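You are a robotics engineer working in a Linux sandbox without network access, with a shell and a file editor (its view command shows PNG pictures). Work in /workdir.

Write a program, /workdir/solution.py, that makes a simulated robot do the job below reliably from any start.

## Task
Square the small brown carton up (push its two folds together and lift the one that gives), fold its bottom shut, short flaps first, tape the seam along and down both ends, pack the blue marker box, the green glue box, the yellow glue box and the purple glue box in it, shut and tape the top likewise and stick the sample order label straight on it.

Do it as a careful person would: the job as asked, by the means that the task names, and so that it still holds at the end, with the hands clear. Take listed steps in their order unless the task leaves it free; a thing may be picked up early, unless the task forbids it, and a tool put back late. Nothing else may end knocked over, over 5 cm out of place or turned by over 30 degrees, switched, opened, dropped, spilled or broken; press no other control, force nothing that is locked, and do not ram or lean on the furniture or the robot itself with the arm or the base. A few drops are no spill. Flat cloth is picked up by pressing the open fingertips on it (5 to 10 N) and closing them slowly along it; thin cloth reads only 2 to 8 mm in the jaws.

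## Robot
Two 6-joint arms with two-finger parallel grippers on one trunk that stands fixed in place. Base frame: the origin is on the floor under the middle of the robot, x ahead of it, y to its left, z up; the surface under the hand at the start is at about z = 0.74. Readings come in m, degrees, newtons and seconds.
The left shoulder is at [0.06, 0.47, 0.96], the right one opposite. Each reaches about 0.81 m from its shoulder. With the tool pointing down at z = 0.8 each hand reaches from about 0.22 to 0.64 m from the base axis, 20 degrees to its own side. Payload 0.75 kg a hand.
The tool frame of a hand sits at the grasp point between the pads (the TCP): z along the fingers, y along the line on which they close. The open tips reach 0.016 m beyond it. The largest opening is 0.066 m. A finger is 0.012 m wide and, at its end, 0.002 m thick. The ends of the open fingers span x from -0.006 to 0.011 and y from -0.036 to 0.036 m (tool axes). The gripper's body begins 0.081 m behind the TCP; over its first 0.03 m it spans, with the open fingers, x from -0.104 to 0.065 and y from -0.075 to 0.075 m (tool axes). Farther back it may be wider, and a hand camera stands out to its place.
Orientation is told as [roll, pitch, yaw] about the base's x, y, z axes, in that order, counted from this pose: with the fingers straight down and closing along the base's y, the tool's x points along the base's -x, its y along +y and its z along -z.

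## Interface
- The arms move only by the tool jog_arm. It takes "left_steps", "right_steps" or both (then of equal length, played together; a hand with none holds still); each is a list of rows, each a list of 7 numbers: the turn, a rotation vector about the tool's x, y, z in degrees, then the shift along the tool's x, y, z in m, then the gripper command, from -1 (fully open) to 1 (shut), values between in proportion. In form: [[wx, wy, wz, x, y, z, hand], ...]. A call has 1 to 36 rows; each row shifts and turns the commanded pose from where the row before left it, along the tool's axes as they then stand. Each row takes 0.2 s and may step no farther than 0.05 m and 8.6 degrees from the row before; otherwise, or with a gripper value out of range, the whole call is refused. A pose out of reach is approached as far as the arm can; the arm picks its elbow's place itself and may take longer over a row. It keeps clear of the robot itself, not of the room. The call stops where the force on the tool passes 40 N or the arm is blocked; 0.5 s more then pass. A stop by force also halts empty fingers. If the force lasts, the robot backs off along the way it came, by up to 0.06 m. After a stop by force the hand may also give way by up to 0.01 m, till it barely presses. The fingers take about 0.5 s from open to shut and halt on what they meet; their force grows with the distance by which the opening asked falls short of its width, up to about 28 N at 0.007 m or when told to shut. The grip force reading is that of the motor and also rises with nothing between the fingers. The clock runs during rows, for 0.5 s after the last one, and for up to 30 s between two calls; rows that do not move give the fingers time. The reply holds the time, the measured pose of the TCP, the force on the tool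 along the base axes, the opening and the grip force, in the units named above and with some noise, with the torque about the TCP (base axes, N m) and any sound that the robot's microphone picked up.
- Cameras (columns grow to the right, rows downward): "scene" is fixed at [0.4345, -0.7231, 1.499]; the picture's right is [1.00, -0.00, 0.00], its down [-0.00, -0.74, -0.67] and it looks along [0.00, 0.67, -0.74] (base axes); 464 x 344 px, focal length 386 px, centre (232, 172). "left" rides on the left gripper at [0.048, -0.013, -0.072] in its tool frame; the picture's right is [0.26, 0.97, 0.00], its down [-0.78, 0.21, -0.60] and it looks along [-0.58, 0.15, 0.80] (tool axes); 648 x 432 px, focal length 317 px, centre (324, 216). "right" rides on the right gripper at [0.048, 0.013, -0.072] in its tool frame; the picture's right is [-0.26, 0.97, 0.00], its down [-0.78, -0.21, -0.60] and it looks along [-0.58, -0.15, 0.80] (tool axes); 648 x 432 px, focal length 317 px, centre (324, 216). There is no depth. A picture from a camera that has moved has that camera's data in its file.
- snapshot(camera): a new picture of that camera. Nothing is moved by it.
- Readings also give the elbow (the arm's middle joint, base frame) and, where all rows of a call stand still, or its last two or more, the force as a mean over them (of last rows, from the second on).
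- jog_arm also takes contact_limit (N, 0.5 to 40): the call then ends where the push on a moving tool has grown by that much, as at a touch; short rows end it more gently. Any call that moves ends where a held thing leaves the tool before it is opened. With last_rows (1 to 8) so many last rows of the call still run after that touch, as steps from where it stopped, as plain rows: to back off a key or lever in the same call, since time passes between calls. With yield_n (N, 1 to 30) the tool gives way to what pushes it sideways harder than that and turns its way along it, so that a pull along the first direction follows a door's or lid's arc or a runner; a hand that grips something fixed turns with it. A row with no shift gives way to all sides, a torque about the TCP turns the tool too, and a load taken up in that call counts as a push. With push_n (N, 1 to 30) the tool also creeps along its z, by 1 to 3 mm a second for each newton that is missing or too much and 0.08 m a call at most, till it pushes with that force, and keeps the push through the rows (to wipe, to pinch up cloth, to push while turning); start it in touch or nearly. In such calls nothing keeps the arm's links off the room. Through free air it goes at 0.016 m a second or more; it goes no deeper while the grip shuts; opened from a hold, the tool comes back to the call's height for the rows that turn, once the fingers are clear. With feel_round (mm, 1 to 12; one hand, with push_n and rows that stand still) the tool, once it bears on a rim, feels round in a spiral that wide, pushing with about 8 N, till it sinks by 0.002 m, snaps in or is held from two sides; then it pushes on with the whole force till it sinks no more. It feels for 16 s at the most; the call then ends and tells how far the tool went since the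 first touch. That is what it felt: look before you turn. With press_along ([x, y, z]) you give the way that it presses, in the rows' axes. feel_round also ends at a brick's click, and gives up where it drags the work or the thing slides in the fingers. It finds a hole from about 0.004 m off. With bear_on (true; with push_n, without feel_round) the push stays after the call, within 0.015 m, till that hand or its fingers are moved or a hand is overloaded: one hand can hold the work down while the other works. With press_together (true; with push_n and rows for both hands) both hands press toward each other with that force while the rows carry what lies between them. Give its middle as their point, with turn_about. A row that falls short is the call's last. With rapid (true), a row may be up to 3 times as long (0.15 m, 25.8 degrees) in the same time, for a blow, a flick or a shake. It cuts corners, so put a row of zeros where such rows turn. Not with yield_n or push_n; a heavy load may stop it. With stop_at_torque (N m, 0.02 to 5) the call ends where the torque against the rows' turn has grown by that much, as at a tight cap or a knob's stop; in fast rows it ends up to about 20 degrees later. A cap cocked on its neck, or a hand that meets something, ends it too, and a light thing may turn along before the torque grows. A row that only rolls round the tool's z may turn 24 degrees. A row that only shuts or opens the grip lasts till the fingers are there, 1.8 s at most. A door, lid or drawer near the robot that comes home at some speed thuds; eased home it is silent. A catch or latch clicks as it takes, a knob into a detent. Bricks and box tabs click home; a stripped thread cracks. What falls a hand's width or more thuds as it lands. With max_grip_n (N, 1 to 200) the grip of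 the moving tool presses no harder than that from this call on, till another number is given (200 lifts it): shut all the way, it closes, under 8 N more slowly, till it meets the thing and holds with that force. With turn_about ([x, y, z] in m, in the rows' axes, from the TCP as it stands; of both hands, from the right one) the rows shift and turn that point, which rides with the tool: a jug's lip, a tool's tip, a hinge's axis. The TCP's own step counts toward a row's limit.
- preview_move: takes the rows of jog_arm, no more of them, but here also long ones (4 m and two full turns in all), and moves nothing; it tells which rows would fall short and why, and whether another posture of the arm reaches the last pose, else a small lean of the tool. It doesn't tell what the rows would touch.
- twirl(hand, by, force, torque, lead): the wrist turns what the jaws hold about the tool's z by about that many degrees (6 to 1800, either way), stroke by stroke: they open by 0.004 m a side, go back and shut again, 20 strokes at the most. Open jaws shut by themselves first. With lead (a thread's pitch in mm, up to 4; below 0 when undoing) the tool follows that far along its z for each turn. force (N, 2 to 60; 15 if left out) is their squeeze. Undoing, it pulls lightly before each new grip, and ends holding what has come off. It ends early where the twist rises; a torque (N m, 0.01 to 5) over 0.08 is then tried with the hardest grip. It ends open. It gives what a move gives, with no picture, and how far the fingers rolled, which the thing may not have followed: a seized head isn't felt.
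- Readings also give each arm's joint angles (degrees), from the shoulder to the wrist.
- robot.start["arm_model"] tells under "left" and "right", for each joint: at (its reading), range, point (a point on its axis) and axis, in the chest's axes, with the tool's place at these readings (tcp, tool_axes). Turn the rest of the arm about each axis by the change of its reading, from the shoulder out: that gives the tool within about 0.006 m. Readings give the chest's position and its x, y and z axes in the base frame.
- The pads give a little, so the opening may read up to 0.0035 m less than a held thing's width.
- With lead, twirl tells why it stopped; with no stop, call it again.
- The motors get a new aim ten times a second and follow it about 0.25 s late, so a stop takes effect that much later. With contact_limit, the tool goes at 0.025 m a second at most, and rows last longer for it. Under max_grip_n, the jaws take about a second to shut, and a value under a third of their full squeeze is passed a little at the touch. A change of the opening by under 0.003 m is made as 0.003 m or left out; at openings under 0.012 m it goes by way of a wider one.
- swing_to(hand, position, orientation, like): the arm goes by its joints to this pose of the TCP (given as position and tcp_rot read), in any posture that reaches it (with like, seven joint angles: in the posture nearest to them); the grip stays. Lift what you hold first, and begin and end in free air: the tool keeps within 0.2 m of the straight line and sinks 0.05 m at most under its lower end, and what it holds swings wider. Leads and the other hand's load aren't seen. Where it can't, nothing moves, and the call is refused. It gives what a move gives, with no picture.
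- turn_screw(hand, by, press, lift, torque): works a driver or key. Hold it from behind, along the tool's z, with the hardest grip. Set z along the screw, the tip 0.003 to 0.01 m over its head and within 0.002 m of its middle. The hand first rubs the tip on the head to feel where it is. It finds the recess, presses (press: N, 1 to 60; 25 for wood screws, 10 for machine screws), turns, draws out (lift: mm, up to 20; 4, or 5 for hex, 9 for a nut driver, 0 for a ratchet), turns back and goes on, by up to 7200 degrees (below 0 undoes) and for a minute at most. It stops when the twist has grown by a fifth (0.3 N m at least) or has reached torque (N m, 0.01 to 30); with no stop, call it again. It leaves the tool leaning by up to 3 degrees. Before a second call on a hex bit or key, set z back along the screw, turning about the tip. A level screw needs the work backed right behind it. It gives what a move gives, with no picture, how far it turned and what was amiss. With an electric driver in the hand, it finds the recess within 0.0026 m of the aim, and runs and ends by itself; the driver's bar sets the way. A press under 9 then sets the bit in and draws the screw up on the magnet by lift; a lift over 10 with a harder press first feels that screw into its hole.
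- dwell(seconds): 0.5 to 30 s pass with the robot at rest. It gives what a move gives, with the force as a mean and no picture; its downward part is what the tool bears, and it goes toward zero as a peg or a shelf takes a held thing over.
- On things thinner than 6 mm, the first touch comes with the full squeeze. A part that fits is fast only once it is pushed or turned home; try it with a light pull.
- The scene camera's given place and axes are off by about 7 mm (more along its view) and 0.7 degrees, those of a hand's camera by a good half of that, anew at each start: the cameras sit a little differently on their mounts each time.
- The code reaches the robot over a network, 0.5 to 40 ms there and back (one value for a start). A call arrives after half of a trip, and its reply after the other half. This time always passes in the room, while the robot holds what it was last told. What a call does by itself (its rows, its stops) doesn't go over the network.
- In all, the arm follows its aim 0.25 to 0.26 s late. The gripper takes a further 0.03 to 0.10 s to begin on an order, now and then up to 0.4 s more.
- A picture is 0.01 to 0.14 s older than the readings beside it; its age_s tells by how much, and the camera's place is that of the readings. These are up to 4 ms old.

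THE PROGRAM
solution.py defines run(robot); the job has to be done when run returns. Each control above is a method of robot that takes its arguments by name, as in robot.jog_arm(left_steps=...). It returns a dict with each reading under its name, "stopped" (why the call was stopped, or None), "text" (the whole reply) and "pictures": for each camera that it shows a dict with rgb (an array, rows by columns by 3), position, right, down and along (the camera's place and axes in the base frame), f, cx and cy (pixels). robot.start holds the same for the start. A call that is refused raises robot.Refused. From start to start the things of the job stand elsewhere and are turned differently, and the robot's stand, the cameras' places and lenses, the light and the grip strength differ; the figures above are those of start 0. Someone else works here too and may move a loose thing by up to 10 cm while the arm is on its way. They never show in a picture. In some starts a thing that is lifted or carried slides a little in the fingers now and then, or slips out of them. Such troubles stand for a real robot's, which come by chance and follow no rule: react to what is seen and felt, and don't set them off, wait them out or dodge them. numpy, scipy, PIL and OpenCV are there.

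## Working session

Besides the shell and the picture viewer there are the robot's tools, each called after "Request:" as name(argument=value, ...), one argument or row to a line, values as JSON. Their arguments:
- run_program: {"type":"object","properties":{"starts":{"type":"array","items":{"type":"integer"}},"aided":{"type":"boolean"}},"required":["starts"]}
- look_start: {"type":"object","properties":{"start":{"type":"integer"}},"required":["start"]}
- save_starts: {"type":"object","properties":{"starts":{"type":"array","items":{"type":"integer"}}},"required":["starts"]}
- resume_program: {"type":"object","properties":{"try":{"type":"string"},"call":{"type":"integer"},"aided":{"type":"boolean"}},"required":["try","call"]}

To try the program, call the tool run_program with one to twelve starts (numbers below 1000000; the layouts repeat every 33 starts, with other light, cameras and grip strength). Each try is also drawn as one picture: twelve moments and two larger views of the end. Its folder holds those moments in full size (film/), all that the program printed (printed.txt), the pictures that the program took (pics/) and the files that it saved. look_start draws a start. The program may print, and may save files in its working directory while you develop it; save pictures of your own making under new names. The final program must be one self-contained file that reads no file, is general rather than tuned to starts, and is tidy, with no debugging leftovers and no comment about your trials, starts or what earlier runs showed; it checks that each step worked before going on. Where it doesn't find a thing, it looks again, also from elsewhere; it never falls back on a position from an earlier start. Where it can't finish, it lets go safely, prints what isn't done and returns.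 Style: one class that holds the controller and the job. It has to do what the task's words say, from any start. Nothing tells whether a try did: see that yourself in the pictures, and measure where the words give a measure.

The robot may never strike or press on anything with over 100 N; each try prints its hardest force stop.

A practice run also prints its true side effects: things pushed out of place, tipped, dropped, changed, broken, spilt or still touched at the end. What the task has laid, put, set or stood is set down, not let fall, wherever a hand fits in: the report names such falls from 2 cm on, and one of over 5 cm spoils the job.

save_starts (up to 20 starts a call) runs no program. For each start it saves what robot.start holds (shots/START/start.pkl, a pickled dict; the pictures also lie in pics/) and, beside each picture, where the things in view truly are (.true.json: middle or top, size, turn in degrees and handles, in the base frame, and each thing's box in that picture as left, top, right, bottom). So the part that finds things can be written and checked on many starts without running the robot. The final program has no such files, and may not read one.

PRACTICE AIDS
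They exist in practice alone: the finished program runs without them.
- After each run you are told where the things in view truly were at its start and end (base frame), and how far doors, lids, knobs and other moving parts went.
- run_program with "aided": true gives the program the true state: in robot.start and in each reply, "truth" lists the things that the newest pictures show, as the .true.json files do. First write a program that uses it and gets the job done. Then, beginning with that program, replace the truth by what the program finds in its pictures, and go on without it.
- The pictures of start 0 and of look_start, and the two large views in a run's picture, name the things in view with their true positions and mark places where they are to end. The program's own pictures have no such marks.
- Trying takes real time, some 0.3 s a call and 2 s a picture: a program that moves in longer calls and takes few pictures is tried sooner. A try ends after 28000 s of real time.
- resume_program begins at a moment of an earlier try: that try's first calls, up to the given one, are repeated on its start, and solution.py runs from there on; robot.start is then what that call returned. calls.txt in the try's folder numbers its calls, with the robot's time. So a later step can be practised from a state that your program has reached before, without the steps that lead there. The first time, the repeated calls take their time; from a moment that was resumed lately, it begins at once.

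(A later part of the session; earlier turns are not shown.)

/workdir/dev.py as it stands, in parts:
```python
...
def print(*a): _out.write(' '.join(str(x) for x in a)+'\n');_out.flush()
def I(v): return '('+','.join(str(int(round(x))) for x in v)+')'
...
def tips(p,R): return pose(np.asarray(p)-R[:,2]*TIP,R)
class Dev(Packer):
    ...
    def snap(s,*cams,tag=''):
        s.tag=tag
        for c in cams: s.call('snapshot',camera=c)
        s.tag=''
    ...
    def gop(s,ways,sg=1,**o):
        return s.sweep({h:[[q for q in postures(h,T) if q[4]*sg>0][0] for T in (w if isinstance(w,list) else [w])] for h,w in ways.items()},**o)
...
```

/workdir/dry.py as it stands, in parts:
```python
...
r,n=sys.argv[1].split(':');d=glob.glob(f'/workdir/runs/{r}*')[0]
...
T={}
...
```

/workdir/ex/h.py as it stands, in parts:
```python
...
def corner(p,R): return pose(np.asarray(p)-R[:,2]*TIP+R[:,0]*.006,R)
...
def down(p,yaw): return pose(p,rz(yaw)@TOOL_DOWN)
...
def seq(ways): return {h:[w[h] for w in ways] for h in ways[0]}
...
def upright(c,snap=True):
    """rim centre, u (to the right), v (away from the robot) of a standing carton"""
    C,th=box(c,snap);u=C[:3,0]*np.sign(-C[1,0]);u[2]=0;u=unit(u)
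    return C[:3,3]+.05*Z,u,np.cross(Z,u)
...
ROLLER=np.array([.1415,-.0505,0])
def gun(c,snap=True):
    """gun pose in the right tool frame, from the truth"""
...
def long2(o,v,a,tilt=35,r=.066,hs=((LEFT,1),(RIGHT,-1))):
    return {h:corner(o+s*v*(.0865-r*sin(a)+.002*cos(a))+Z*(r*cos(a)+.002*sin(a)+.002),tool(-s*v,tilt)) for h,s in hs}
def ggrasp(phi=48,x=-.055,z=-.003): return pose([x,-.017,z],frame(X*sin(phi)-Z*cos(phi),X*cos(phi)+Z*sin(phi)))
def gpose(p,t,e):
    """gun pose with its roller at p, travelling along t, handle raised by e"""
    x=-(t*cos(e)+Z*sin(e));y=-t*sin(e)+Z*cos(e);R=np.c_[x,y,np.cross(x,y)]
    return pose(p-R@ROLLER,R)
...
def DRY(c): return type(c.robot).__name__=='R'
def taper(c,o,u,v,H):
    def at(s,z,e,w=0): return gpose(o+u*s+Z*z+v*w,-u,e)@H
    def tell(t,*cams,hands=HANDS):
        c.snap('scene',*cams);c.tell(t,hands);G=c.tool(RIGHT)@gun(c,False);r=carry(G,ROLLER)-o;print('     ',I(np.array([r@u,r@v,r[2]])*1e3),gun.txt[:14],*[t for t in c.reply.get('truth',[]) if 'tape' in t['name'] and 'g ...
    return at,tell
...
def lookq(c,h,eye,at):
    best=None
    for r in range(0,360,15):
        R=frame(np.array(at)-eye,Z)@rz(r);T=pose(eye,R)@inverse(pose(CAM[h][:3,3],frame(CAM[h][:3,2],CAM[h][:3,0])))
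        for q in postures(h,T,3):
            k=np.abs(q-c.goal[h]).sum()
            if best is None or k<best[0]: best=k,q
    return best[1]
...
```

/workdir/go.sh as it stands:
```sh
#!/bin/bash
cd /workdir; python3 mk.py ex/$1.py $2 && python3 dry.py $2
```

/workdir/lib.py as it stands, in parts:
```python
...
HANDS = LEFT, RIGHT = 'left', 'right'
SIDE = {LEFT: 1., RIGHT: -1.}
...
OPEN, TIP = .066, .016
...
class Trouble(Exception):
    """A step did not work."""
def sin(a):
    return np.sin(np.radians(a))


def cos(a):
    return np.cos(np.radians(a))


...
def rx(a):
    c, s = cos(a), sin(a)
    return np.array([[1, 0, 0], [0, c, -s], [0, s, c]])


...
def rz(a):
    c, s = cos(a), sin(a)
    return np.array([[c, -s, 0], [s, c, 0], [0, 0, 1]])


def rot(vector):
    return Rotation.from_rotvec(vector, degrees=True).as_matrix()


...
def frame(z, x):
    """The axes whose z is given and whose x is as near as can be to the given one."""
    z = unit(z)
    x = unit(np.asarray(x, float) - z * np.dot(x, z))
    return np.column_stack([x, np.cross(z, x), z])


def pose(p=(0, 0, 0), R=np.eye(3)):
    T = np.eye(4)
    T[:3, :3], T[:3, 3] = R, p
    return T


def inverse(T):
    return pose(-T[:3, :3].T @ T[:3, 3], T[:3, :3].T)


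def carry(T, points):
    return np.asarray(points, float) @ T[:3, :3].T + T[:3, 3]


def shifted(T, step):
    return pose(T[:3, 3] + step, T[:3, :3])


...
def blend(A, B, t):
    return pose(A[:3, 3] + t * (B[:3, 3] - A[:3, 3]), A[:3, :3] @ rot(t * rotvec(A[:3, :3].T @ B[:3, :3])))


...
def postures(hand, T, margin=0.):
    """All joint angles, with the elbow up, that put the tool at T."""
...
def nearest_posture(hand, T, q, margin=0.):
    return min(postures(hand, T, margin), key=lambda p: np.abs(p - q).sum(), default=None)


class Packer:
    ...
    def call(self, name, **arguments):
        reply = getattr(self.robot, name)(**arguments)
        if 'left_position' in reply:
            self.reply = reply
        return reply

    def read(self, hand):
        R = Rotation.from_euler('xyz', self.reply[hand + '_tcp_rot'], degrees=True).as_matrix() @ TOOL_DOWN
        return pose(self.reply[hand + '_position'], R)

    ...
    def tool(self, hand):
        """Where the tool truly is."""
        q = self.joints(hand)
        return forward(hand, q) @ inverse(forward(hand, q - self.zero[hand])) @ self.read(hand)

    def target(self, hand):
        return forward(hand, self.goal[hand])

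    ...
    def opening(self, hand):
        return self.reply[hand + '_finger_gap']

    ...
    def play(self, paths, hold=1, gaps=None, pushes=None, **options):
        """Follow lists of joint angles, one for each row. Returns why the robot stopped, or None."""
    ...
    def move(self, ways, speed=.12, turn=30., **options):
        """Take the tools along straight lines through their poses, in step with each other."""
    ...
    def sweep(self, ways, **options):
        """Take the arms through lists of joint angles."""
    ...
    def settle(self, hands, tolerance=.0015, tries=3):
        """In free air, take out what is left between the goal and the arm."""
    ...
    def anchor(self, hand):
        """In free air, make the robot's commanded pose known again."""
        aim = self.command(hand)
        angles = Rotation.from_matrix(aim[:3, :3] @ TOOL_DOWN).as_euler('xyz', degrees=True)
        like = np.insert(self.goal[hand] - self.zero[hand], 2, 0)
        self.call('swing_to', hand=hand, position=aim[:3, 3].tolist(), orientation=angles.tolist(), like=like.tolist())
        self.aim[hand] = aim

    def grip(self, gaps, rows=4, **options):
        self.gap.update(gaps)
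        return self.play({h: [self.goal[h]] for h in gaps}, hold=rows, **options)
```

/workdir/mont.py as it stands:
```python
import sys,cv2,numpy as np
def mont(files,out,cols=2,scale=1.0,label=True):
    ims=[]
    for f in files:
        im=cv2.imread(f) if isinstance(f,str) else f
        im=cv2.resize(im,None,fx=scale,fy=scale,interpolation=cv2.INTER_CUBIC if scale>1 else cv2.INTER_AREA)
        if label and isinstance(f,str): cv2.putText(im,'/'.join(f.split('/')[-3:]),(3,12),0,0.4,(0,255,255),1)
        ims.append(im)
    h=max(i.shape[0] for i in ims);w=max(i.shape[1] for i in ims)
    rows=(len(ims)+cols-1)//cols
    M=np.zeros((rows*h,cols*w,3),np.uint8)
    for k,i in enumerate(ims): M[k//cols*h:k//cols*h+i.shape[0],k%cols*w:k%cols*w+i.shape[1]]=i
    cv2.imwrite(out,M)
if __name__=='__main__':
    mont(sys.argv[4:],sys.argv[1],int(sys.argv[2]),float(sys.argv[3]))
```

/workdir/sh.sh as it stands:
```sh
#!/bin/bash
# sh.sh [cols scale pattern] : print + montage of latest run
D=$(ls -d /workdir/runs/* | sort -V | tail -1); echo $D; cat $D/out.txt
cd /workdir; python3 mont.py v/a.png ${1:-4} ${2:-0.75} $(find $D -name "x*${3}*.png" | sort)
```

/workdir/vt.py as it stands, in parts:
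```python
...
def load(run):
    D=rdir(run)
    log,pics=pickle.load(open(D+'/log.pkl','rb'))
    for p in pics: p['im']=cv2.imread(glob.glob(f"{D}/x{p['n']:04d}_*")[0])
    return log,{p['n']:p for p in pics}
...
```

View /workdir/v/a.png

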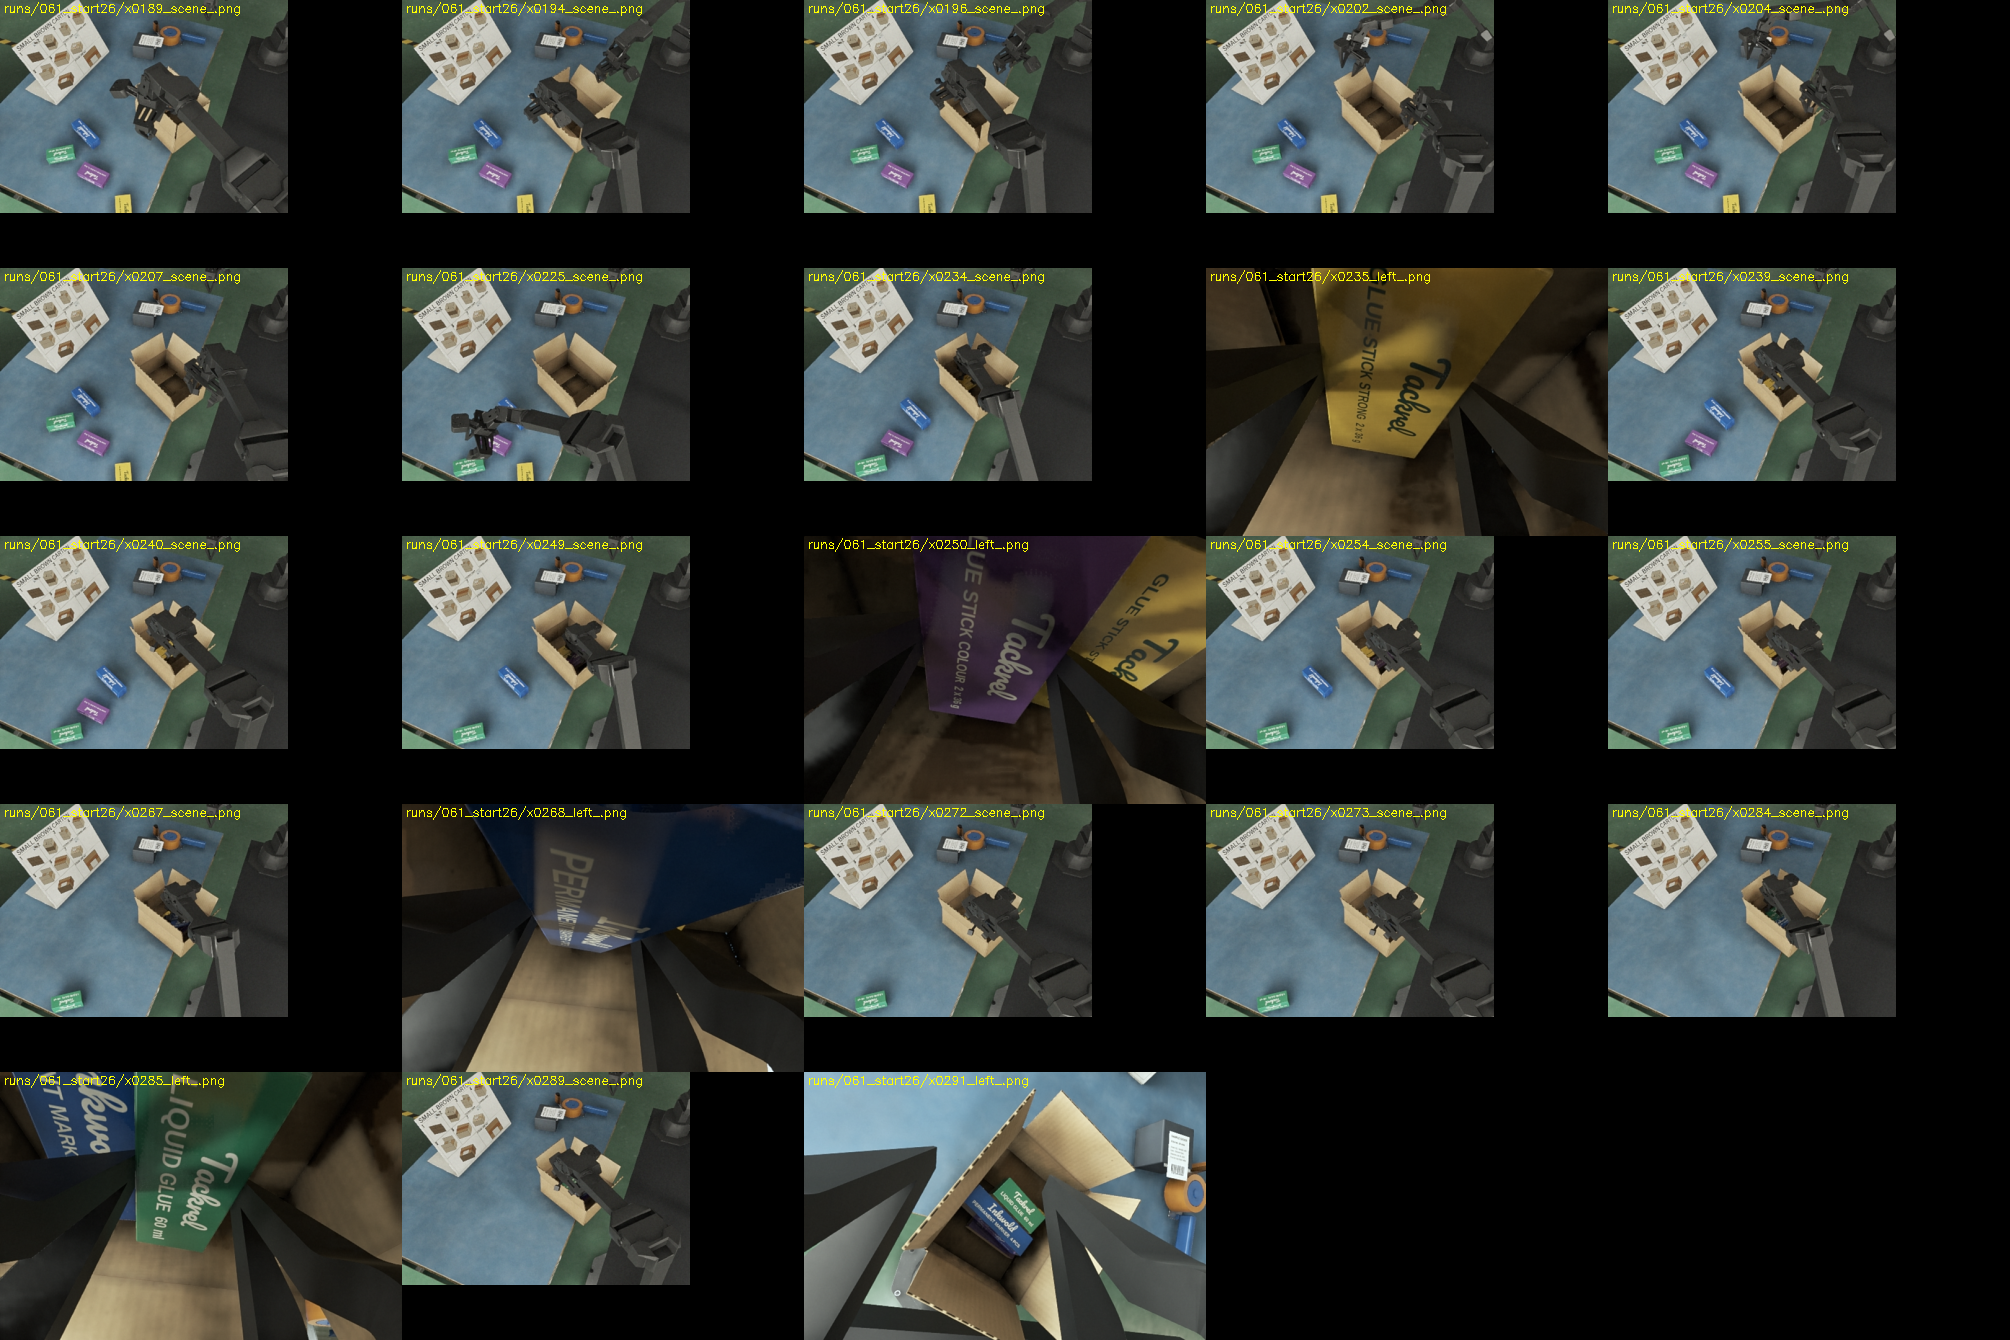

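```bash
cd /workdir
cat > ex/e2.py <<'E'
def follow(h,way,q):
    for A,B in zip(way,way[1:]):
        for t in np.linspace(0,1,8):
            n=nearest_posture(h,blend(A,B,t),q,2)
            if n is None or np.abs(n-q).max()>30: return False
            q=n
    return True
def first(c,h,ways):
    for w in ways:
        for q in sorted(postures(h,w[0],2),key=lambda q:np.abs(q-c.goal[h]).sum()):
            if follow(h,w,q): return q,w
    raise Trouble('no way')
def job(c):
    c.anchor(LEFT);c.anchor(RIGHT)
    o,u,v=upright(c);o[2]=.839;print(o,u)
    LE={LEFT:(0,-v,.04),RIGHT:(18,-v,.02)}
    def at(h,x,z,gap=OPEN):
        t,xx,w=LE[h];return tips(o-SIDE[h]*u*(.1215-x+gap/2)+w*v+Z*z,frame(-Z*cos(t)+v*sin(t),xx))
    def arc(h,a,r=.055): return at(h,r*sin(a)-.004*cos(a),r*cos(a)+.004*sin(a))
    W={h:[at(h,-.05,.12),at(h,-.05,.055)]+[arc(h,a) for a in(-15,0,20,40,60,80,95)] for h in HANDS}
    c.gap={h:OPEN for h in HANDS}
    c.sweep({h:[first(c,h,[W[h]])[0]] for h in HANDS});c.move({h:W[h][1] for h in HANDS});c.move({h:W[h][2:] for h in HANDS},speed=.06);c.snap('scene');c.tell('short')
    c.move({LEFT:at(LEFT,.06,-.012),RIGHT:at(RIGHT,.052,-.024)},speed=.04);c.snap('scene');c.tell('down')
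    c.move({RIGHT:at(RIGHT,.005,-.024,.008)},gaps={RIGHT:.008},speed=.02,hold=3);c.snap('scene');c.tell('pinch 8')
    c.move({RIGHT:at(RIGHT,.052,-.024)},gaps={RIGHT:OPEN},speed=.03);c.move({RIGHT:[at(RIGHT,.052,.02),at(RIGHT,.0,.06),at(RIGHT,0,.12)]});c.snap('scene');c.tell('free')
    c.play({LEFT:[c.goal[LEFT]]*3},pushes={LEFT:-8*Z});c.snap('scene');c.tell('pressed')
    o[2]=.843;tl=lambda a:np.interp(a,[0,70],[20,48])
    R=lambda a:long2(o+.03*u,v,a,tl(a),.062)[RIGHT]
    w=[shifted(R(-38),.07*Z),R(-38)]+[R(a) for a in(-15,0,15,30,45,60,75,90)]
    c.sweep({RIGHT:[first(c,RIGHT,[w])[0]]});c.move({RIGHT:w[1]});c.move({RIGHT:w[2:6]},speed=.05);c.snap('scene');c.tell('30');c.move({RIGHT:w[6:]},speed=.05)
    c.play({RIGHT:[c.goal[RIGHT]]*3},pushes={RIGHT:-10*Z});c.snap('scene');c.tell('right shut')
    c.move({LEFT:at(LEFT,.06,.12)},pushes={LEFT:0*Z});c.snap('scene');c.tell('left off')
    def L(a,r=.056): return tips(o-.06*u+v*(.0865-r*sin(a)+.003*cos(a)-.033)+Z*(r*cos(a)+.006*sin(a)),tool(u,30))
    w=[shifted(L(-32),.06*Z),L(-32)]+[L(a) for a in(-15,0,15,30,45,60,75,90)]
    c.sweep({LEFT:[first(c,LEFT,[w])[0]]});c.move({LEFT:w[1]});c.move({LEFT:w[2:6]},speed=.05);c.snap('scene');c.tell('30');c.move({LEFT:w[6:]},speed=.05)
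    c.play({LEFT:[c.goal[LEFT]]*3},pushes={LEFT:-16*Z});c.snap('scene');c.tell('left shut')
    c.move({RIGHT:shifted(c.target(RIGHT),.1*Z-.05*v)},pushes={RIGHT:0*Z});c.snap('scene',RIGHT);c.tell('right off')
    c.gop({RIGHT:down((.4,-.45,1.0),0)});c.snap(RIGHT)
    t=c.T['blue tape gun'];G=pose(t['centre'],rz(t['yaw']));H=ggrasp(56);c.gap[RIGHT]=.05;print(t)
    c.gop({RIGHT:[shifted(G@H,.15*Z),shifted(G@H,.06*Z)]});c.settle([RIGHT]);c.snap(RIGHT);c.move({RIGHT:G@H},speed=.06);c.settle([RIGHT]);c.tell('at',[RIGHT]);c.grip({RIGHT:0},rows=5,max_grip_n=200);c.tell('gun',[RIGHT]);gun(c);print(gun.txt)
    c.load[RIGHT]=(.4,carry(inverse(H),[.02,0,0]))
    c.move({RIGHT:shifted(G@H,.08*Z)},speed=.05);c.snap('scene');c.tell('lift',[RIGHT]);gun(c);print(gun.txt)
    o,u,v=upright(c);o[2]=.845
    c.gop({RIGHT:[shifted(G@pose(R=rx(15))@H,[-.05,.02,.22]),gpose(o+u*.17+Z*.06-.1*v,-u,75)@H]});c.snap('scene');c.tell('near',[RIGHT]);H=inverse(gun(c));print(gun.txt)
    c.move({RIGHT:[gpose(o+u*.165-Z*.01,-u,78)@H,gpose(o+u*.15-Z*.05,-u,80)@H]},speed=.08);c.settle([RIGHT]);c.snap('scene');c.tell('prestart');H=inverse(gun(c));print(gun.txt,o,u)
    at,tell=taper(c,o,u,v,H)
    c.move({RIGHT:at(.135,-.055,80)},speed=.03);c.play({RIGHT:[c.goal[RIGHT]]*3},pushes={RIGHT:-9*u});c.point[RIGHT]=carry(inverse(H),ROLLER);tell('press')
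    c.move({RIGHT:[at(.135,-.02,78),at(.135,.0,76)]},speed=.03);tell('up')
    c.move({RIGHT:[at(.133,.008,74),at(.125,.015,72)]},speed=.03,pushes={RIGHT:-3*Z});tell('corner')
    c.move({RIGHT:at(.11,.012,70)},speed=.03,pushes={RIGHT:-9*Z});c.move({RIGHT:at(.02,.012,70)},speed=.04);tell('top')
    S=lambda z:corner(o+.06*v+.04*u+z*Z,tool(-v,40))
    c.move({LEFT:shifted(c.target(LEFT),.045*Z)},pushes={LEFT:0*Z});c.move({LEFT:[shifted(c.target(LEFT),.01*Z+.12*v),S(.05)]})
    c.move({LEFT:S(.002)},speed=.04,pushes={LEFT:-15*Z});c.tell('hold')
    c.move({RIGHT:[at(-.06,.012,60),at(-.118,.012,50)]},speed=.05);tell('edge',hands=[RIGHT])
    c.move({RIGHT:[at(-.133,.009,46),at(-.142,.0,43),at(-.14,-.008,42)]},speed=.03,pushes={RIGHT:0*Z});tell('corner',hands=[RIGHT])
    c.move({RIGHT:at(-.135,-.012,40)},speed=.03,pushes={RIGHT:9*u});c.move({RIGHT:at(-.135,-.055,38)},speed=.03);tell('down',hands=[RIGHT])
    c.move({RIGHT:at(-.16,-.05,45)},speed=.04,pushes={RIGHT:0*Z});tell(f'off',hands=[RIGHT])
    c.move({RIGHT:at(-.175,.0,55)},speed=.04);tell(f'off',hands=[RIGHT])
    c.move({RIGHT:at(-.21,.05,55)},speed=.04);tell(f'off',hands=[RIGHT])
    c.move({LEFT:S(.08),RIGHT:[at(-.2,.08,55,-.06),at(-.17,.12,55,-.14),at(.0,.13,60,-.2)]},pushes={LEFT:0*Z});c.snap('scene')
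    c.gop({RIGHT:[shifted(G@pose(R=rx(15))@H,[-.05,.02,.22]),shifted(G@H,.08*Z)]});c.move({RIGHT:shifted(G@H,.012*Z)});c.move({RIGHT:shifted(G@H,-.001*Z)},speed=.03);c.tell('put',[RIGHT])
    c.load[RIGHT]=(0,np.zeros(3));c.grip({RIGHT:.05});c.move({RIGHT:shifted(G@H,.1*Z)})
    c.gop({RIGHT:down((.4,-.4,1.05),0)})
    c.sweep({LEFT:[lookq(c,LEFT,o-.22*u+.1*v+.2*Z,o-.1*u)]});c.snap(LEFT)
    c.gop({LEFT:down((.36,.3,1.05),0)})
    c.sweep({RIGHT:[lookq(c,RIGHT,o+.22*u-.2*v+.16*Z,o+.1*u)]});c.snap(RIGHT)
    c.gop({RIGHT:down((.36,-.3,1.05),0)});c.snap('scene')
E
./go.sh e2 061:291
```

```text
resume /workdir/runs/061_start26 291 snapshot
Traceback (most recent call last):
  File "solution.py", line 352, in run
    try: job(c)
         ~~~^^^
  File "/workdir/dry.py", line 26, in job
    def job(c): S['CC']=c;j(c)
                          ~^^^
  File "solution.py", line 495, in job
    c.sweep({h:[first(c,h,[W[h]])[0]] for h in HANDS});c.move({h:W[h][1] for h in HANDS});c.move({h:W[h][2:] for h in HANDS},speed=.06);c.snap('scene');c.tell('short')
                ~~~~~^^^^^^^^^^^^
  File "solution.py", line 485, in first
    raise Trouble('no way')
Trouble: no way


last: ['[0.376 0.005 0.839] [ 0.918 -0.398  0.   ]']
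```

```bash
cd /workdir; sed -i 's/t,xx,w=LE\[h\];return/t,xx,w=LE[h];t=t*np.interp(x,[-.05,.04],[1.9,1]);return/' ex/e2.py; ./go.sh e2 061:291
```

```text
resume /workdir/runs/061_start26 291 snapshot
dry ok
```

Request:
resume_program(
  try="runs/061_start26",
  call=291,
  aided=true,
)

```text
start 26: the program ran to its end; ended at 567 s after 47 calls; force stops 1, the hardest at 40 N; side effects: sample carton right top is still touched; sample gun is still touched; picture: runs/062_start26/film.png
truly, at the start (base frame, m): small brown carton middle [0.478, -0.049, 0.742], turned -84.0 degrees; blue marker box middle [0.68, 0.209, 0.76], turned -24.0 degrees; small brown carton inside top [0.433, -0.054, 0.828], turned -84.0 degrees; green glue box middle [0.718, 0.331, 0.761], turned 36.0 degrees; yellow glue box middle [0.544, 0.165, 0.754], turned -94.0 degrees; purple glue box middle [0.562, 0.355, 0.754], turned -4.0 degrees; sample order label middle [0.636, -0.388, 0.815], turned -79.0 degrees; small brown carton left bottom flap middle [0.385, -0.024, 0.749], turned to 0.0 degrees (shut 90.0, open 0.0); small brown carton front bottom flap middle [0.385, -0.059, 0.742], turned to 0.0 degrees (shut 90.0, open 0.0); small brown carton back bottom flap middle [0.402, -0.228, 0.752], turned to 0.0 degrees (shut 90.0, open 0.0); small brown carton left wall middle [0.474, -0.015, 0.749], turned to 2.0 degrees (shut 90.0, open 0.0); small brown carton back wall middle [0.496, -0.218, 0.752], turned to 178.0 degrees (shut 90.0, open 0.0); small brown carton left top flap middle [0.564, -0.005, 0.749], turned to 0.0 degrees (shut 90.0, open 0.0); small brown carton front top flap middle [0.571, -0.04, 0.742], turned to 0.0 degrees (shut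 90.0, open 0.0); small brown carton back top flap middle [0.589, -0.209, 0.752], turned to 0.0 degrees (shut 90.0, open 0.0)
truly, at the end (base frame, m): small brown carton middle [0.409, -0.02, 0.792], turned -179.0 degrees; blue marker box middle [0.381, 0.079, 0.794], turned -95.0 degrees; green glue box middle [0.425, 0.066, 0.795], turned -95.0 degrees; yellow glue box middle [0.433, 0.052, 0.76], turned -90.0 degrees; purple glue box middle [0.369, 0.056, 0.761], turned -88.0 degrees; sample order label middle [0.636, -0.388, 0.815], turned -79.0 degrees; small brown carton right top flap middle [0.325, 0.066, 0.837], turned to 92.2 degrees (shut 90.0, open 0.0); small brown carton right wall middle [0.282, 0.064, 0.792], turned to 87.8 degrees (shut 90.0, open 0.0); blue tape gun middle [0.542, -0.529, 0.838], turned 2.0 degrees; small brown carton front top flap middle [0.409, -0.026, 0.886], turned to -7.4 degrees (shut 90.0, open 0.0); small brown carton right bottom flap middle [0.326, 0.066, 0.745], turned to 89.7 degrees (shut 90.0, open 0.0); small brown carton front bottom flap middle [0.408, 0.023, 0.742], turned to 90.0 degrees (shut 90.0, open 0.0); small brown carton back top flap middle [0.399, 0.166, 0.884], turned to -17.7 degrees (shut 90.0, open 0.0); small brown carton back wall middle [0.399, 0.153, 0.793], turned to 92.2 degrees (shut 90.0, open 0.0); small brown carton back bottom flap middle [0.4, 0.11, 0.742], turned to 90.0 degrees (shut 90.0, open 0.0); small brown carton left top flap middle [0.49, 0.067, 0.863], turned to 57.2 degrees (shut 90.0, open 0.0)
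truly, parts that move: small brown carton left bottom flap turns from 90 (shut) to 0 (open) degrees: 0 at the start, 0 to 102.8 on the way, 89.7 at the end; small brown carton front bottom flap turns from 90 (shut) to 0 (open) degrees: 0 at the start, 0 to 90.6 on the way, 90 at the end; small brown carton back bottom flap turns from 90 (shut) to 0 (open) degrees: 0 at the start, 0 to 90.4 on the way, 90 at the end; small brown carton left wall turns from 90 (shut) to 0 (open) degrees: 2 at the start, 2 to 87.8 on the way, 87.8 at the end; small brown carton back wall turns from 90 (shut) to 0 (open) degrees: 178 at the start, 92.2 to 178 on the way, 92.2 at the end; small brown carton left top flap turns from 90 (shut) to 0 (open) degrees: 0 at the start, -39.5 to 103.8 on the way, 57.2 at the end; small brown carton front top flap turns from 90 (shut) to 0 (open) degrees: 0 at the start, -38.7 to 0.5 on the way, -7.4 at the end; small brown carton back top flap turns from 90 (shut) to 0 (open) degrees: 0 at the start, -38.2 to 0.7 on the way, -17.7 at the end
```

```bash
cd /workdir; ./sh.sh 4 0.8 scene | cut -c1-190
```

```text
/workdir/runs/062_start26
[0.377 0.005 0.839] [ 0.926 -0.378  0.   ]
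[298] short L(298,79,857) e(-1,-1,3) F(-1,-1,6) g66| R(478,-21,859) e(4,-3,6) F(2,-2,6) g66| B(347,-77,792) y158 t90 BB90 BT-16 FT-19 LB90 LT86 LW88 RB90 RT89 
[300] down L(304,77,846) e(0,-1,3) F(-4,5,4) g66| R(480,-20,844) e(3,0,13) F(-2,-4,13) g66| B(348,-77,792) y158 t90 BB90 BT-16 FB90 LB90 LT104 LW88 RB90 RT99 
[302] pinch 8 L(306,77,846) e(2,-1,3) F(-2,4,4) g66| R(494,-22,856) e(1,6,26) F(0,1,13) g8| B(353,-77,792) y159 t90 BB90 BT-16 FT-19 LB90 LT91 LW88 RB90 RT98 
[305] free L(306,76,846) e(2,-2,3) F(-4,4,5) g66| R(526,-42,974) e(1,-1,1) F(-8,-6,-2) g66| B(351,-76,792) y159 t90 BB90 BT-16 FB90 FT-19 LT57 LW88 RB90 RT99 
[307] pressed L(306,76,843) e(1,-1,0) F(0,0,5) g66| R(526,-42,975) e(1,-1,1) F(-8,-6,-2) g66| B(351,-76,792) y159 t90 BB90 BT-16 FB90 FT-19 LT57 LW88 RB90 RT101 
[311] 30 L(307,78,842) e(3,0,-1) F(0,2,4) g66| R(378,-75,909) e(1,-3,-1) F(-1,-3,2) g66| B(384,-58,792) y171 t90 BB90 BT-16 FB90 LT57 LW88 RB90 RT104 
[314] right shut L(312,83,841) e(8,5,-2) F(-1,8,11) g66| R(401,-55,850) e(12,-11,-3) F(-2,-18,12) g65| B(416,-27,792) y-178 t90 BB90 BT-16 FB90 FT-7 LB90 LT57 RB90 RT105 
[316] left off L(306,78,975) e(2,1,-4) F(1,0,-3) g66| R(395,-50,850) e(6,-6,-4) F(-1,-7,8) g66| B(410,-21,792) y-179 t90 BB90 BT-16 FB90 FT-7 LB90 LT57 LW88 RB90 RT62 
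[320] 30 L(324,57,908) e(0,0,0) F(-3,5,0) g66| R(395,-49,850) e(6,-5,-4) F(-1,-6,7) g66| B(409,-21,792) y-179 t90 BT-18 FB90 FT-7 LB90 LT57 LW88 RB90 RT62 
[323] left shut L(312,31,858) e(0,2,-5) F(3,0,9) g66| R(394,-48,849) e(5,-5,-4) F(-1,-7,8) g66| B(409,-20,792) y-179 t90 BB90 BT-18 FB90 FT-7 LB90 LT57 RB90 RT91 
[326] right off L(311,30,857) e(-1,2,-5) F(1,-1,10) g66| R(371,-90,952) e(1,0,-1) F(2,3,-2) g66| B(409,-20,793) y-179 t90 BB90 BT-18 FB90 FT-7 LB90 LT57 RB90 RT92 
{'name': 'blue tape gun', 'centre': [0.545, -0.531, 0.769], 'size': [0.307, 0.125, 0.058], 'yaw': 2.0, 'tilt': 0, 'foot_top_z': [0.74, 0.798], 'handles': [[0.452, -0.552, 0.769]]}
STOP 332 stopped in row 6 (right hand): the force on the tool passed its limit at 40 N (the readings are from after the stop); the commanded pose is now the measured one
[332] at R(491,-548,769) e(-1,0,0) F(-4,-2,9) g50| B(408,-20,794) y-179 t90 BB90 BT-18 FB90 FT-7 LT57 RB90 RT95 
[333] gun R(491,-548,770) e(0,1,0) F(-1,-1,0) g22| B(409,-20,793) y-179 t90 BB90 BT-18 FB90 FT-7 LT57 RB90 RT94 
phi 124 tw -0 tcp in gun (-55,-17,1) roller (688,-575,769) tq [0.19, -0.07, 0.17]
[336] lift R(489,-548,841) e(-2,2,-5) F(3,-1,-10) g22| B(409,-20,792) y-179 t90 BB90 BT-18 FB90 FT-7 LT57 RB90 RT92 
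phi 122 tw 0 tcp in gun (-54,-17,1) roller (685,-573,832) tq [-0.06, 0.17, 0.01]
Traceback (most recent call last):
  File "solution.py", line 352, in run
    try: job(c)
         ~~~^^^
  File "solution.py", line 517, in job
    c.gop({RIGHT:[shifted(G@pose(R=rx(15))@H,[-.05,.02,.22]),gpose(o+u*.17+Z*.06-.1*v,-u,75)@H]});c.snap('scene');c.tell('near',[RIGHT]);H=inverse(gun(c));print(gun.txt)
    ~~~~~^^^^^^^^^^^^^^^^^^^^^^^^^^^^^^^^^^^^^^^^^^^^^^^^^^^^^^^^^^^^^^^^^^^^^^^^^^^^^^^^^^^^^^^^
  File "solution.py", line 349, in gop
    return s.sweep({h:[[q for q in postures(h,T) if q[4]*sg>0][0] for T in (w if isinstance(w,list) else [w])] for h,w in ways.items()},**o)
                       ~~~~~~~~~~~~~~~~~~~~~~~~~~~~~~~~~~~~~~~^^^
IndexError: list index out of range
```

View /workdir/v/a.png

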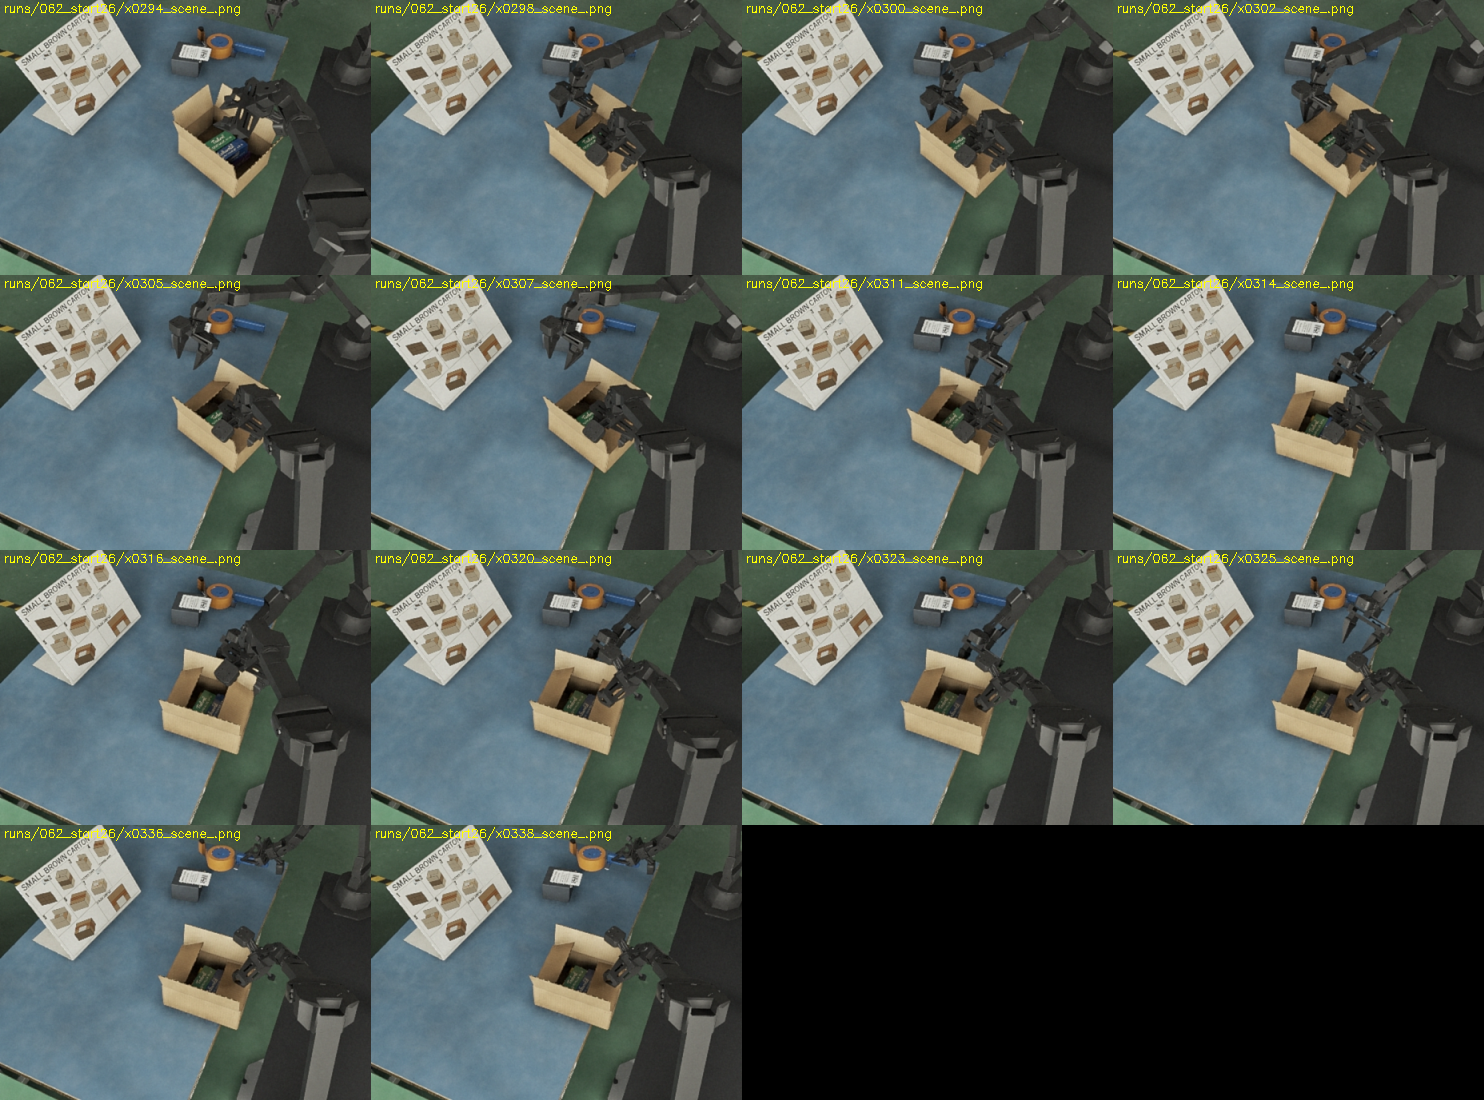

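```bash
cd /workdir
python3 - <<'E'
s=open('ex/e1.py').read()
head=s[:s.index('def job')]
open('ex/h.py','a').write(head)
open('ex/e3.py','w').write('''def job(c):
    o,u,v=upright(c);o[2]=.745
    def grasp(t,tilt,sg,z):
        p=np.array(t['centre']);p[2]=.74+t['size'][2]+z
        return pose(p,tool(rz(t['yaw'])@X*sg,tilt))
    P=lambda G:[shifted(G,.12*Z),shifted(G,.05*Z),G,shifted(G,.07*Z)]
    def pick(ways,t):
        q,w=first(c,LEFT,ways);c.gap[LEFT]=OPEN;c.sweep({LEFT:[q]});c.move({LEFT:w[1]});c.settle([LEFT]);c.move({LEFT:w[2]},speed=.08);c.grip({LEFT:0},rows=6,max_grip_n=10);c.tell('grip',[LEFT]);c.move({LEFT:w[3]});return w
    if DRY(c): c.T['blue marker box']['centre']=[.56,.22,.76];c.T['green glue box']['centre']=[.598,.472,.761]
    for name,du,dv,z in(('yellow glue box',.031,-.026,0),('purple glue box',-.031,-.026,0),('green glue box',0,.052,.006),('blue marker box',0,-.004,.036)):
        c.snap('scene');t=c.T[name];g='green' in name;tl=0 if g else 22
        pick([P(grasp(t,tl,sg,.002)) for sg in(1,-1)],t)
        p=o+du*u+dv*v+(z+t['size'][2]+.002)*Z
        def at(z,lean,sg=1): return pose(p-(.007*v if g else 0)+(z-p[2])*Z,rot(-v*lean)@(rot(u*18)@tool(u*sg,0) if g else tool(-v,tl)))
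        q,w=first(c,LEFT,[[shifted(at(1.02,l+12,sg),.2*v-.1*u),shifted(at(1.0,l+12,sg),(-.03 if g else .025)*v),shifted(at(.93,l+6,sg),(-.03 if g else .02)*v),shifted(at(.87,l,sg),(-.02 if g else .01)*v),at(p[2]+.03,l,sg),at(p[2],l,sg)] for l in(0,3,6,9) for sg in (1,-1)])
        c.move({LEFT:shifted(c.target(LEFT),.14*Z-.06*X)});c.sweep({LEFT:[q]});c.move({LEFT:w[1:5]},speed=.1);c.snap('scene');c.tell('over',[LEFT]);c.move({LEFT:w[5]},speed=.03)
        c.grip({LEFT:min(OPEN,c.opening(LEFT)+.010)});c.tell('open',[LEFT]);c.move({LEFT:w[4::-1]});c.snap('scene')
    c.sweep({LEFT:[lookq(c,LEFT,o+.03*v-.1*u+.35*Z,o)]});c.gap[LEFT]=OPEN;c.snap(LEFT);c.tell('packed')
    o,u,v=upright(c);o[2]=.744
    for n in('yellow glue box','purple glue box','blue marker box','green glue box'):
        t=c.T[n];r=np.array(t['centre'])-o;print('   ',n[:6],I(np.array([r@u,r@v,r[2]])*1e3),t['yaw'],t['tilt'])
    o[2]=.839
    LE={LEFT:(0,-v,.0),RIGHT:(18,-v,.02)}
    def at(h,x,z,gap=OPEN):
        t,xx,w=LE[h];t=t*np.interp(x,[-.05,.04],[2,1]);return tips(o-SIDE[h]*u*(.1215-x+gap/2)+w*v+Z*z,frame(-Z*cos(t)+v*sin(t),xx))
    def arc(h,a,r=.055): return at(h,r*sin(a)-.004*cos(a),r*cos(a)+.004*sin(a))
    W={h:[at(h,-.05,.12),at(h,-.05,.055)]+[arc(h,a) for a in(-15,0,20,40,60,80,95)]+[at(h,.05,-.022)] for h in HANDS}
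    B=lambda *a:{h:at(h,*a) for h in HANDS}
    c.sweep({h:[first(c,h,[W[h]])[0]] for h in HANDS});c.move({h:W[h][1] for h in HANDS});c.move({h:W[h][2:] for h in HANDS},speed=.06);c.snap('scene');c.tell('short')
    c.move(B(.005,-.022,.008),gaps={h:.008 for h in HANDS},speed=.02,hold=10);c.snap('scene');c.tell('pinch 8')
    c.move(B(.052,-.022),gaps={h:OPEN for h in HANDS},speed=.03);c.move(seq([B(.052,.02),B(.0,.06),B(0,.12)]));c.snap('scene');c.tell('free')
    o,u,v=upright(c,False);o[2]=.843
    tl=lambda a:np.interp(a,[0,70],[20,48])
    W=seq([{h:shifted(T,.08*Z) for h,T in long2(o,v,-38,25).items()}]+[long2(o,v,a,tl(a),.062) for a in (-38,-15,0,15,30,45,60,75,92)])
    c.sweep({h:[first(c,h,[W[h]])[0]] for h in HANDS});c.move({h:W[h][1] for h in HANDS});c.move({h:W[h][2:] for h in HANDS},speed=.05);c.call('dwell',seconds=4);c.snap('scene');c.tell('shut')
    c.move(seq([long2(o,v,a,tl(a),.062) for a in(75,50,30)]),speed=.08);c.snap('scene');c.tell('free')
    o,u,v=upright(c,False);o[2]=.845
    Hd=lambda z:tips(o-.06*u+z*Z,tool(u,30))
    c.move({h:shifted(c.target(h),.05*Z+SIDE[h]*.04*v) for h in HANDS})
    c.gop({RIGHT:down((.4,-.45,1.0),0)});c.gop({LEFT:Hd(.10)});c.settle([LEFT])
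    c.move({LEFT:Hd(.004)},speed=.05);c.play({LEFT:[c.goal[LEFT]]*3},pushes={LEFT:-18*Z});c.snap('scene');c.tell('hold',[LEFT]);c.snap(RIGHT)
''')
s=open('ex/e2.py').read()
t=s[s.index("    t=c.T['blue tape gun']"):].replace('ggrasp(56)','ggrasp(50)').replace("o,u,v=upright(c);o[2]=.845","c.snap('scene')")
open('ex/e3.py','a').write(t)
E
./go.sh e3 061:225
```

```text
resume /workdir/runs/061_start26 225 snapshot
Traceback (most recent call last):
  File "solution.py", line 352, in run
    try: job(c)
         ~~~^^^
  File "/workdir/dry.py", line 26, in job
    def job(c): S['CC']=c;j(c)
                          ~^^^
  File "solution.py", line 521, in job
    c.move(seq([long2(o,v,a,tl(a),.062) for a in(75,50,30)]),speed=.08);c.snap('scene');c.tell('free')
    ~~~~~~^^^^^^^^^^^^^^^^^^^^^^^^^^^^^^^^^^^^^^^^^^^^^^^^^^^^^^^^^^^^^
  File "solution.py", line 256, in move
    raise Trouble(f'the {hand} arm cannot follow its way')
Trouble: the right arm cannot follow its way


last: ['[300] shut L(410,46,851) e(0,0,0) F(1,0,-2) g66| R(372,-25,851) e(0,0,0) F(3,0,0']
```

```bash
cd /workdir; sed -i 's/\[0,70\],\[20,48\]/[0,70],[20,34]/' ex/e3.py; ./go.sh e3 061:225
```

```text
resume /workdir/runs/061_start26 225 snapshot
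Traceback (most recent call last):
  File "solution.py", line 352, in run
    try: job(c)
         ~~~^^^
  File "/workdir/dry.py", line 26, in job
    def job(c): S['CC']=c;j(c)
                          ~^^^
  File "solution.py", line 547, in job
    c.move({RIGHT:at(-.21,.05,55)},speed=.04);tell(f'off',hands=[RIGHT])
    ~~~~~~^^^^^^^^^^^^^^^^^^^^^^^^^^^^^^^^^^^
  File "solution.py", line 256, in move
    raise Trouble(f'the {hand} arm cannot follow its way')
Trouble: the right arm cannot follow its way


last: ['[349] off R(164,138,1025) e(0,0,0) F(3,0,0) g66| B(352,-67,792) y151 t90 BB90 BT']
```

```bash
cd /workdir; sed -i 's/at(-.21,.05,55)/at(-.19,.04,55,-.06)/; s/at(-.2,.08,55,-.06),at(-.17,.12,55,-.14)/at(-.17,.08,55,-.14)/' ex/e3.py; ./go.sh e3 061:225
```

```text
resume /workdir/runs/061_start26 225 snapshot
dry ok
```

Request:
resume_program(
  try="runs/061_start26",
  call=225,
  aided=true,
)

```text
start 26: the program ran to its end; ended at 614 s after 123 calls; force stops 1, the hardest at 47 N; side effects: sample carton left top is still touched; sample gun is still touched; sample carton back top is still touched; sample gun does not stay where it was left; picture: runs/063_start26/film.png
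truly, at the start (base frame, m): small brown carton middle [0.478, -0.049, 0.742], turned -84.0 degrees; blue marker box middle [0.68, 0.209, 0.76], turned -24.0 degrees; small brown carton inside top [0.433, -0.054, 0.828], turned -84.0 degrees; green glue box middle [0.718, 0.331, 0.761], turned 36.0 degrees; yellow glue box middle [0.544, 0.165, 0.754], turned -94.0 degrees; purple glue box middle [0.562, 0.355, 0.754], turned -4.0 degrees; sample order label middle [0.636, -0.388, 0.815], turned -79.0 degrees; small brown carton left bottom flap middle [0.385, -0.024, 0.749], turned to 0.0 degrees (shut 90.0, open 0.0); small brown carton front bottom flap middle [0.385, -0.059, 0.742], turned to 0.0 degrees (shut 90.0, open 0.0); small brown carton back bottom flap middle [0.402, -0.228, 0.752], turned to 0.0 degrees (shut 90.0, open 0.0); small brown carton left wall middle [0.474, -0.015, 0.749], turned to 2.0 degrees (shut 90.0, open 0.0); small brown carton back wall middle [0.496, -0.218, 0.752], turned to 178.0 degrees (shut 90.0, open 0.0); small brown carton left top flap middle [0.564, -0.005, 0.749], turned to 0.0 degrees (shut 90.0, open 0.0); small brown carton front top flap middle [0.571, -0.04, 0.742], turned to 0.0 degrees (shut 90.0, open 0.0); small brown carton back top flap middle [0.589, -0.209, 0.752], turned to 0.0 degrees (shut 90.0, open 0.0)
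truly, at the end (base frame, m): small brown carton middle [0.278, 0.077, 0.792], turned 129.0 degrees; blue marker box middle [0.329, 0.164, 0.803], turned -135.0 degrees; small brown carton inside top [0.346, 0.131, 0.748], turned 129.0 degrees; green glue box middle [0.375, 0.197, 0.768], turned -51.0 degrees; yellow glue box middle [0.329, 0.126, 0.758], turned -138.0 degrees; purple glue box middle [0.563, 0.354, 0.754], turned -5.0 degrees; sample order label middle [0.636, -0.388, 0.815], turned -79.0 degrees; blue tape gun middle [0.433, 0.033, 1.0], turned -31.0 degrees; small brown carton left top flap middle [0.411, 0.049, 0.879], turned to 23.0 degrees (shut 90.0, open 0.0); small brown carton back top flap middle [0.42, 0.191, 0.885], turned to -11.0 degrees (shut 90.0, open 0.0); small brown carton left wall middle [0.422, 0.036, 0.792], turned to 89.8 degrees (shut 90.0, open 0.0); small brown carton back wall middle [0.413, 0.186, 0.792], turned to 90.2 degrees (shut 90.0, open 0.0); small brown carton left bottom flap middle [0.395, 0.07, 0.745], turned to 89.7 degrees (shut 90.0, open 0.0); small brown carton front top flap middle [0.277, 0.076, 0.886], turned to -1.4 degrees (shut 90.0, open 0.0); small brown carton back bottom flap middle [0.38, 0.159, 0.742], turned to 90.0 degrees (shut 90.0, open 0.0); small brown carton right top flap middle [0.295, 0.194, 0.852], turned to 73.2 degrees (shut 90.0, open 0.0)
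truly, parts that move: small brown carton left bottom flap turns from 90 (shut) to 0 (open) degrees: 0 at the start, 0 to 102.8 on the way, 89.7 at the end; small brown carton front bottom flap turns from 90 (shut) to 0 (open) degrees: 0 at the start, 0 to 90.6 on the way, 90 at the end; small brown carton back bottom flap turns from 90 (shut) to 0 (open) degrees: 0 at the start, 0 to 90.4 on the way, 90 at the end; small brown carton left wall turns from 90 (shut) to 0 (open) degrees: 2 at the start, 2 to 89.8 on the way, 89.8 at the end; small brown carton back wall turns from 90 (shut) to 0 (open) degrees: 178 at the start, 90.2 to 178 on the way, 90.2 at the end; small brown carton left top flap turns from 90 (shut) to 0 (open) degrees: 0 at the start, -39.5 to 124.9 on the way, 23 at the end; small brown carton front top flap turns from 90 (shut) to 0 (open) degrees: 0 at the start, -38.7 to 2 on the way, -1.4 at the end; small brown carton back top flap turns from 90 (shut) to 0 (open) degrees: 0 at the start, -38.2 to 4 on the way, -11 at the end
```

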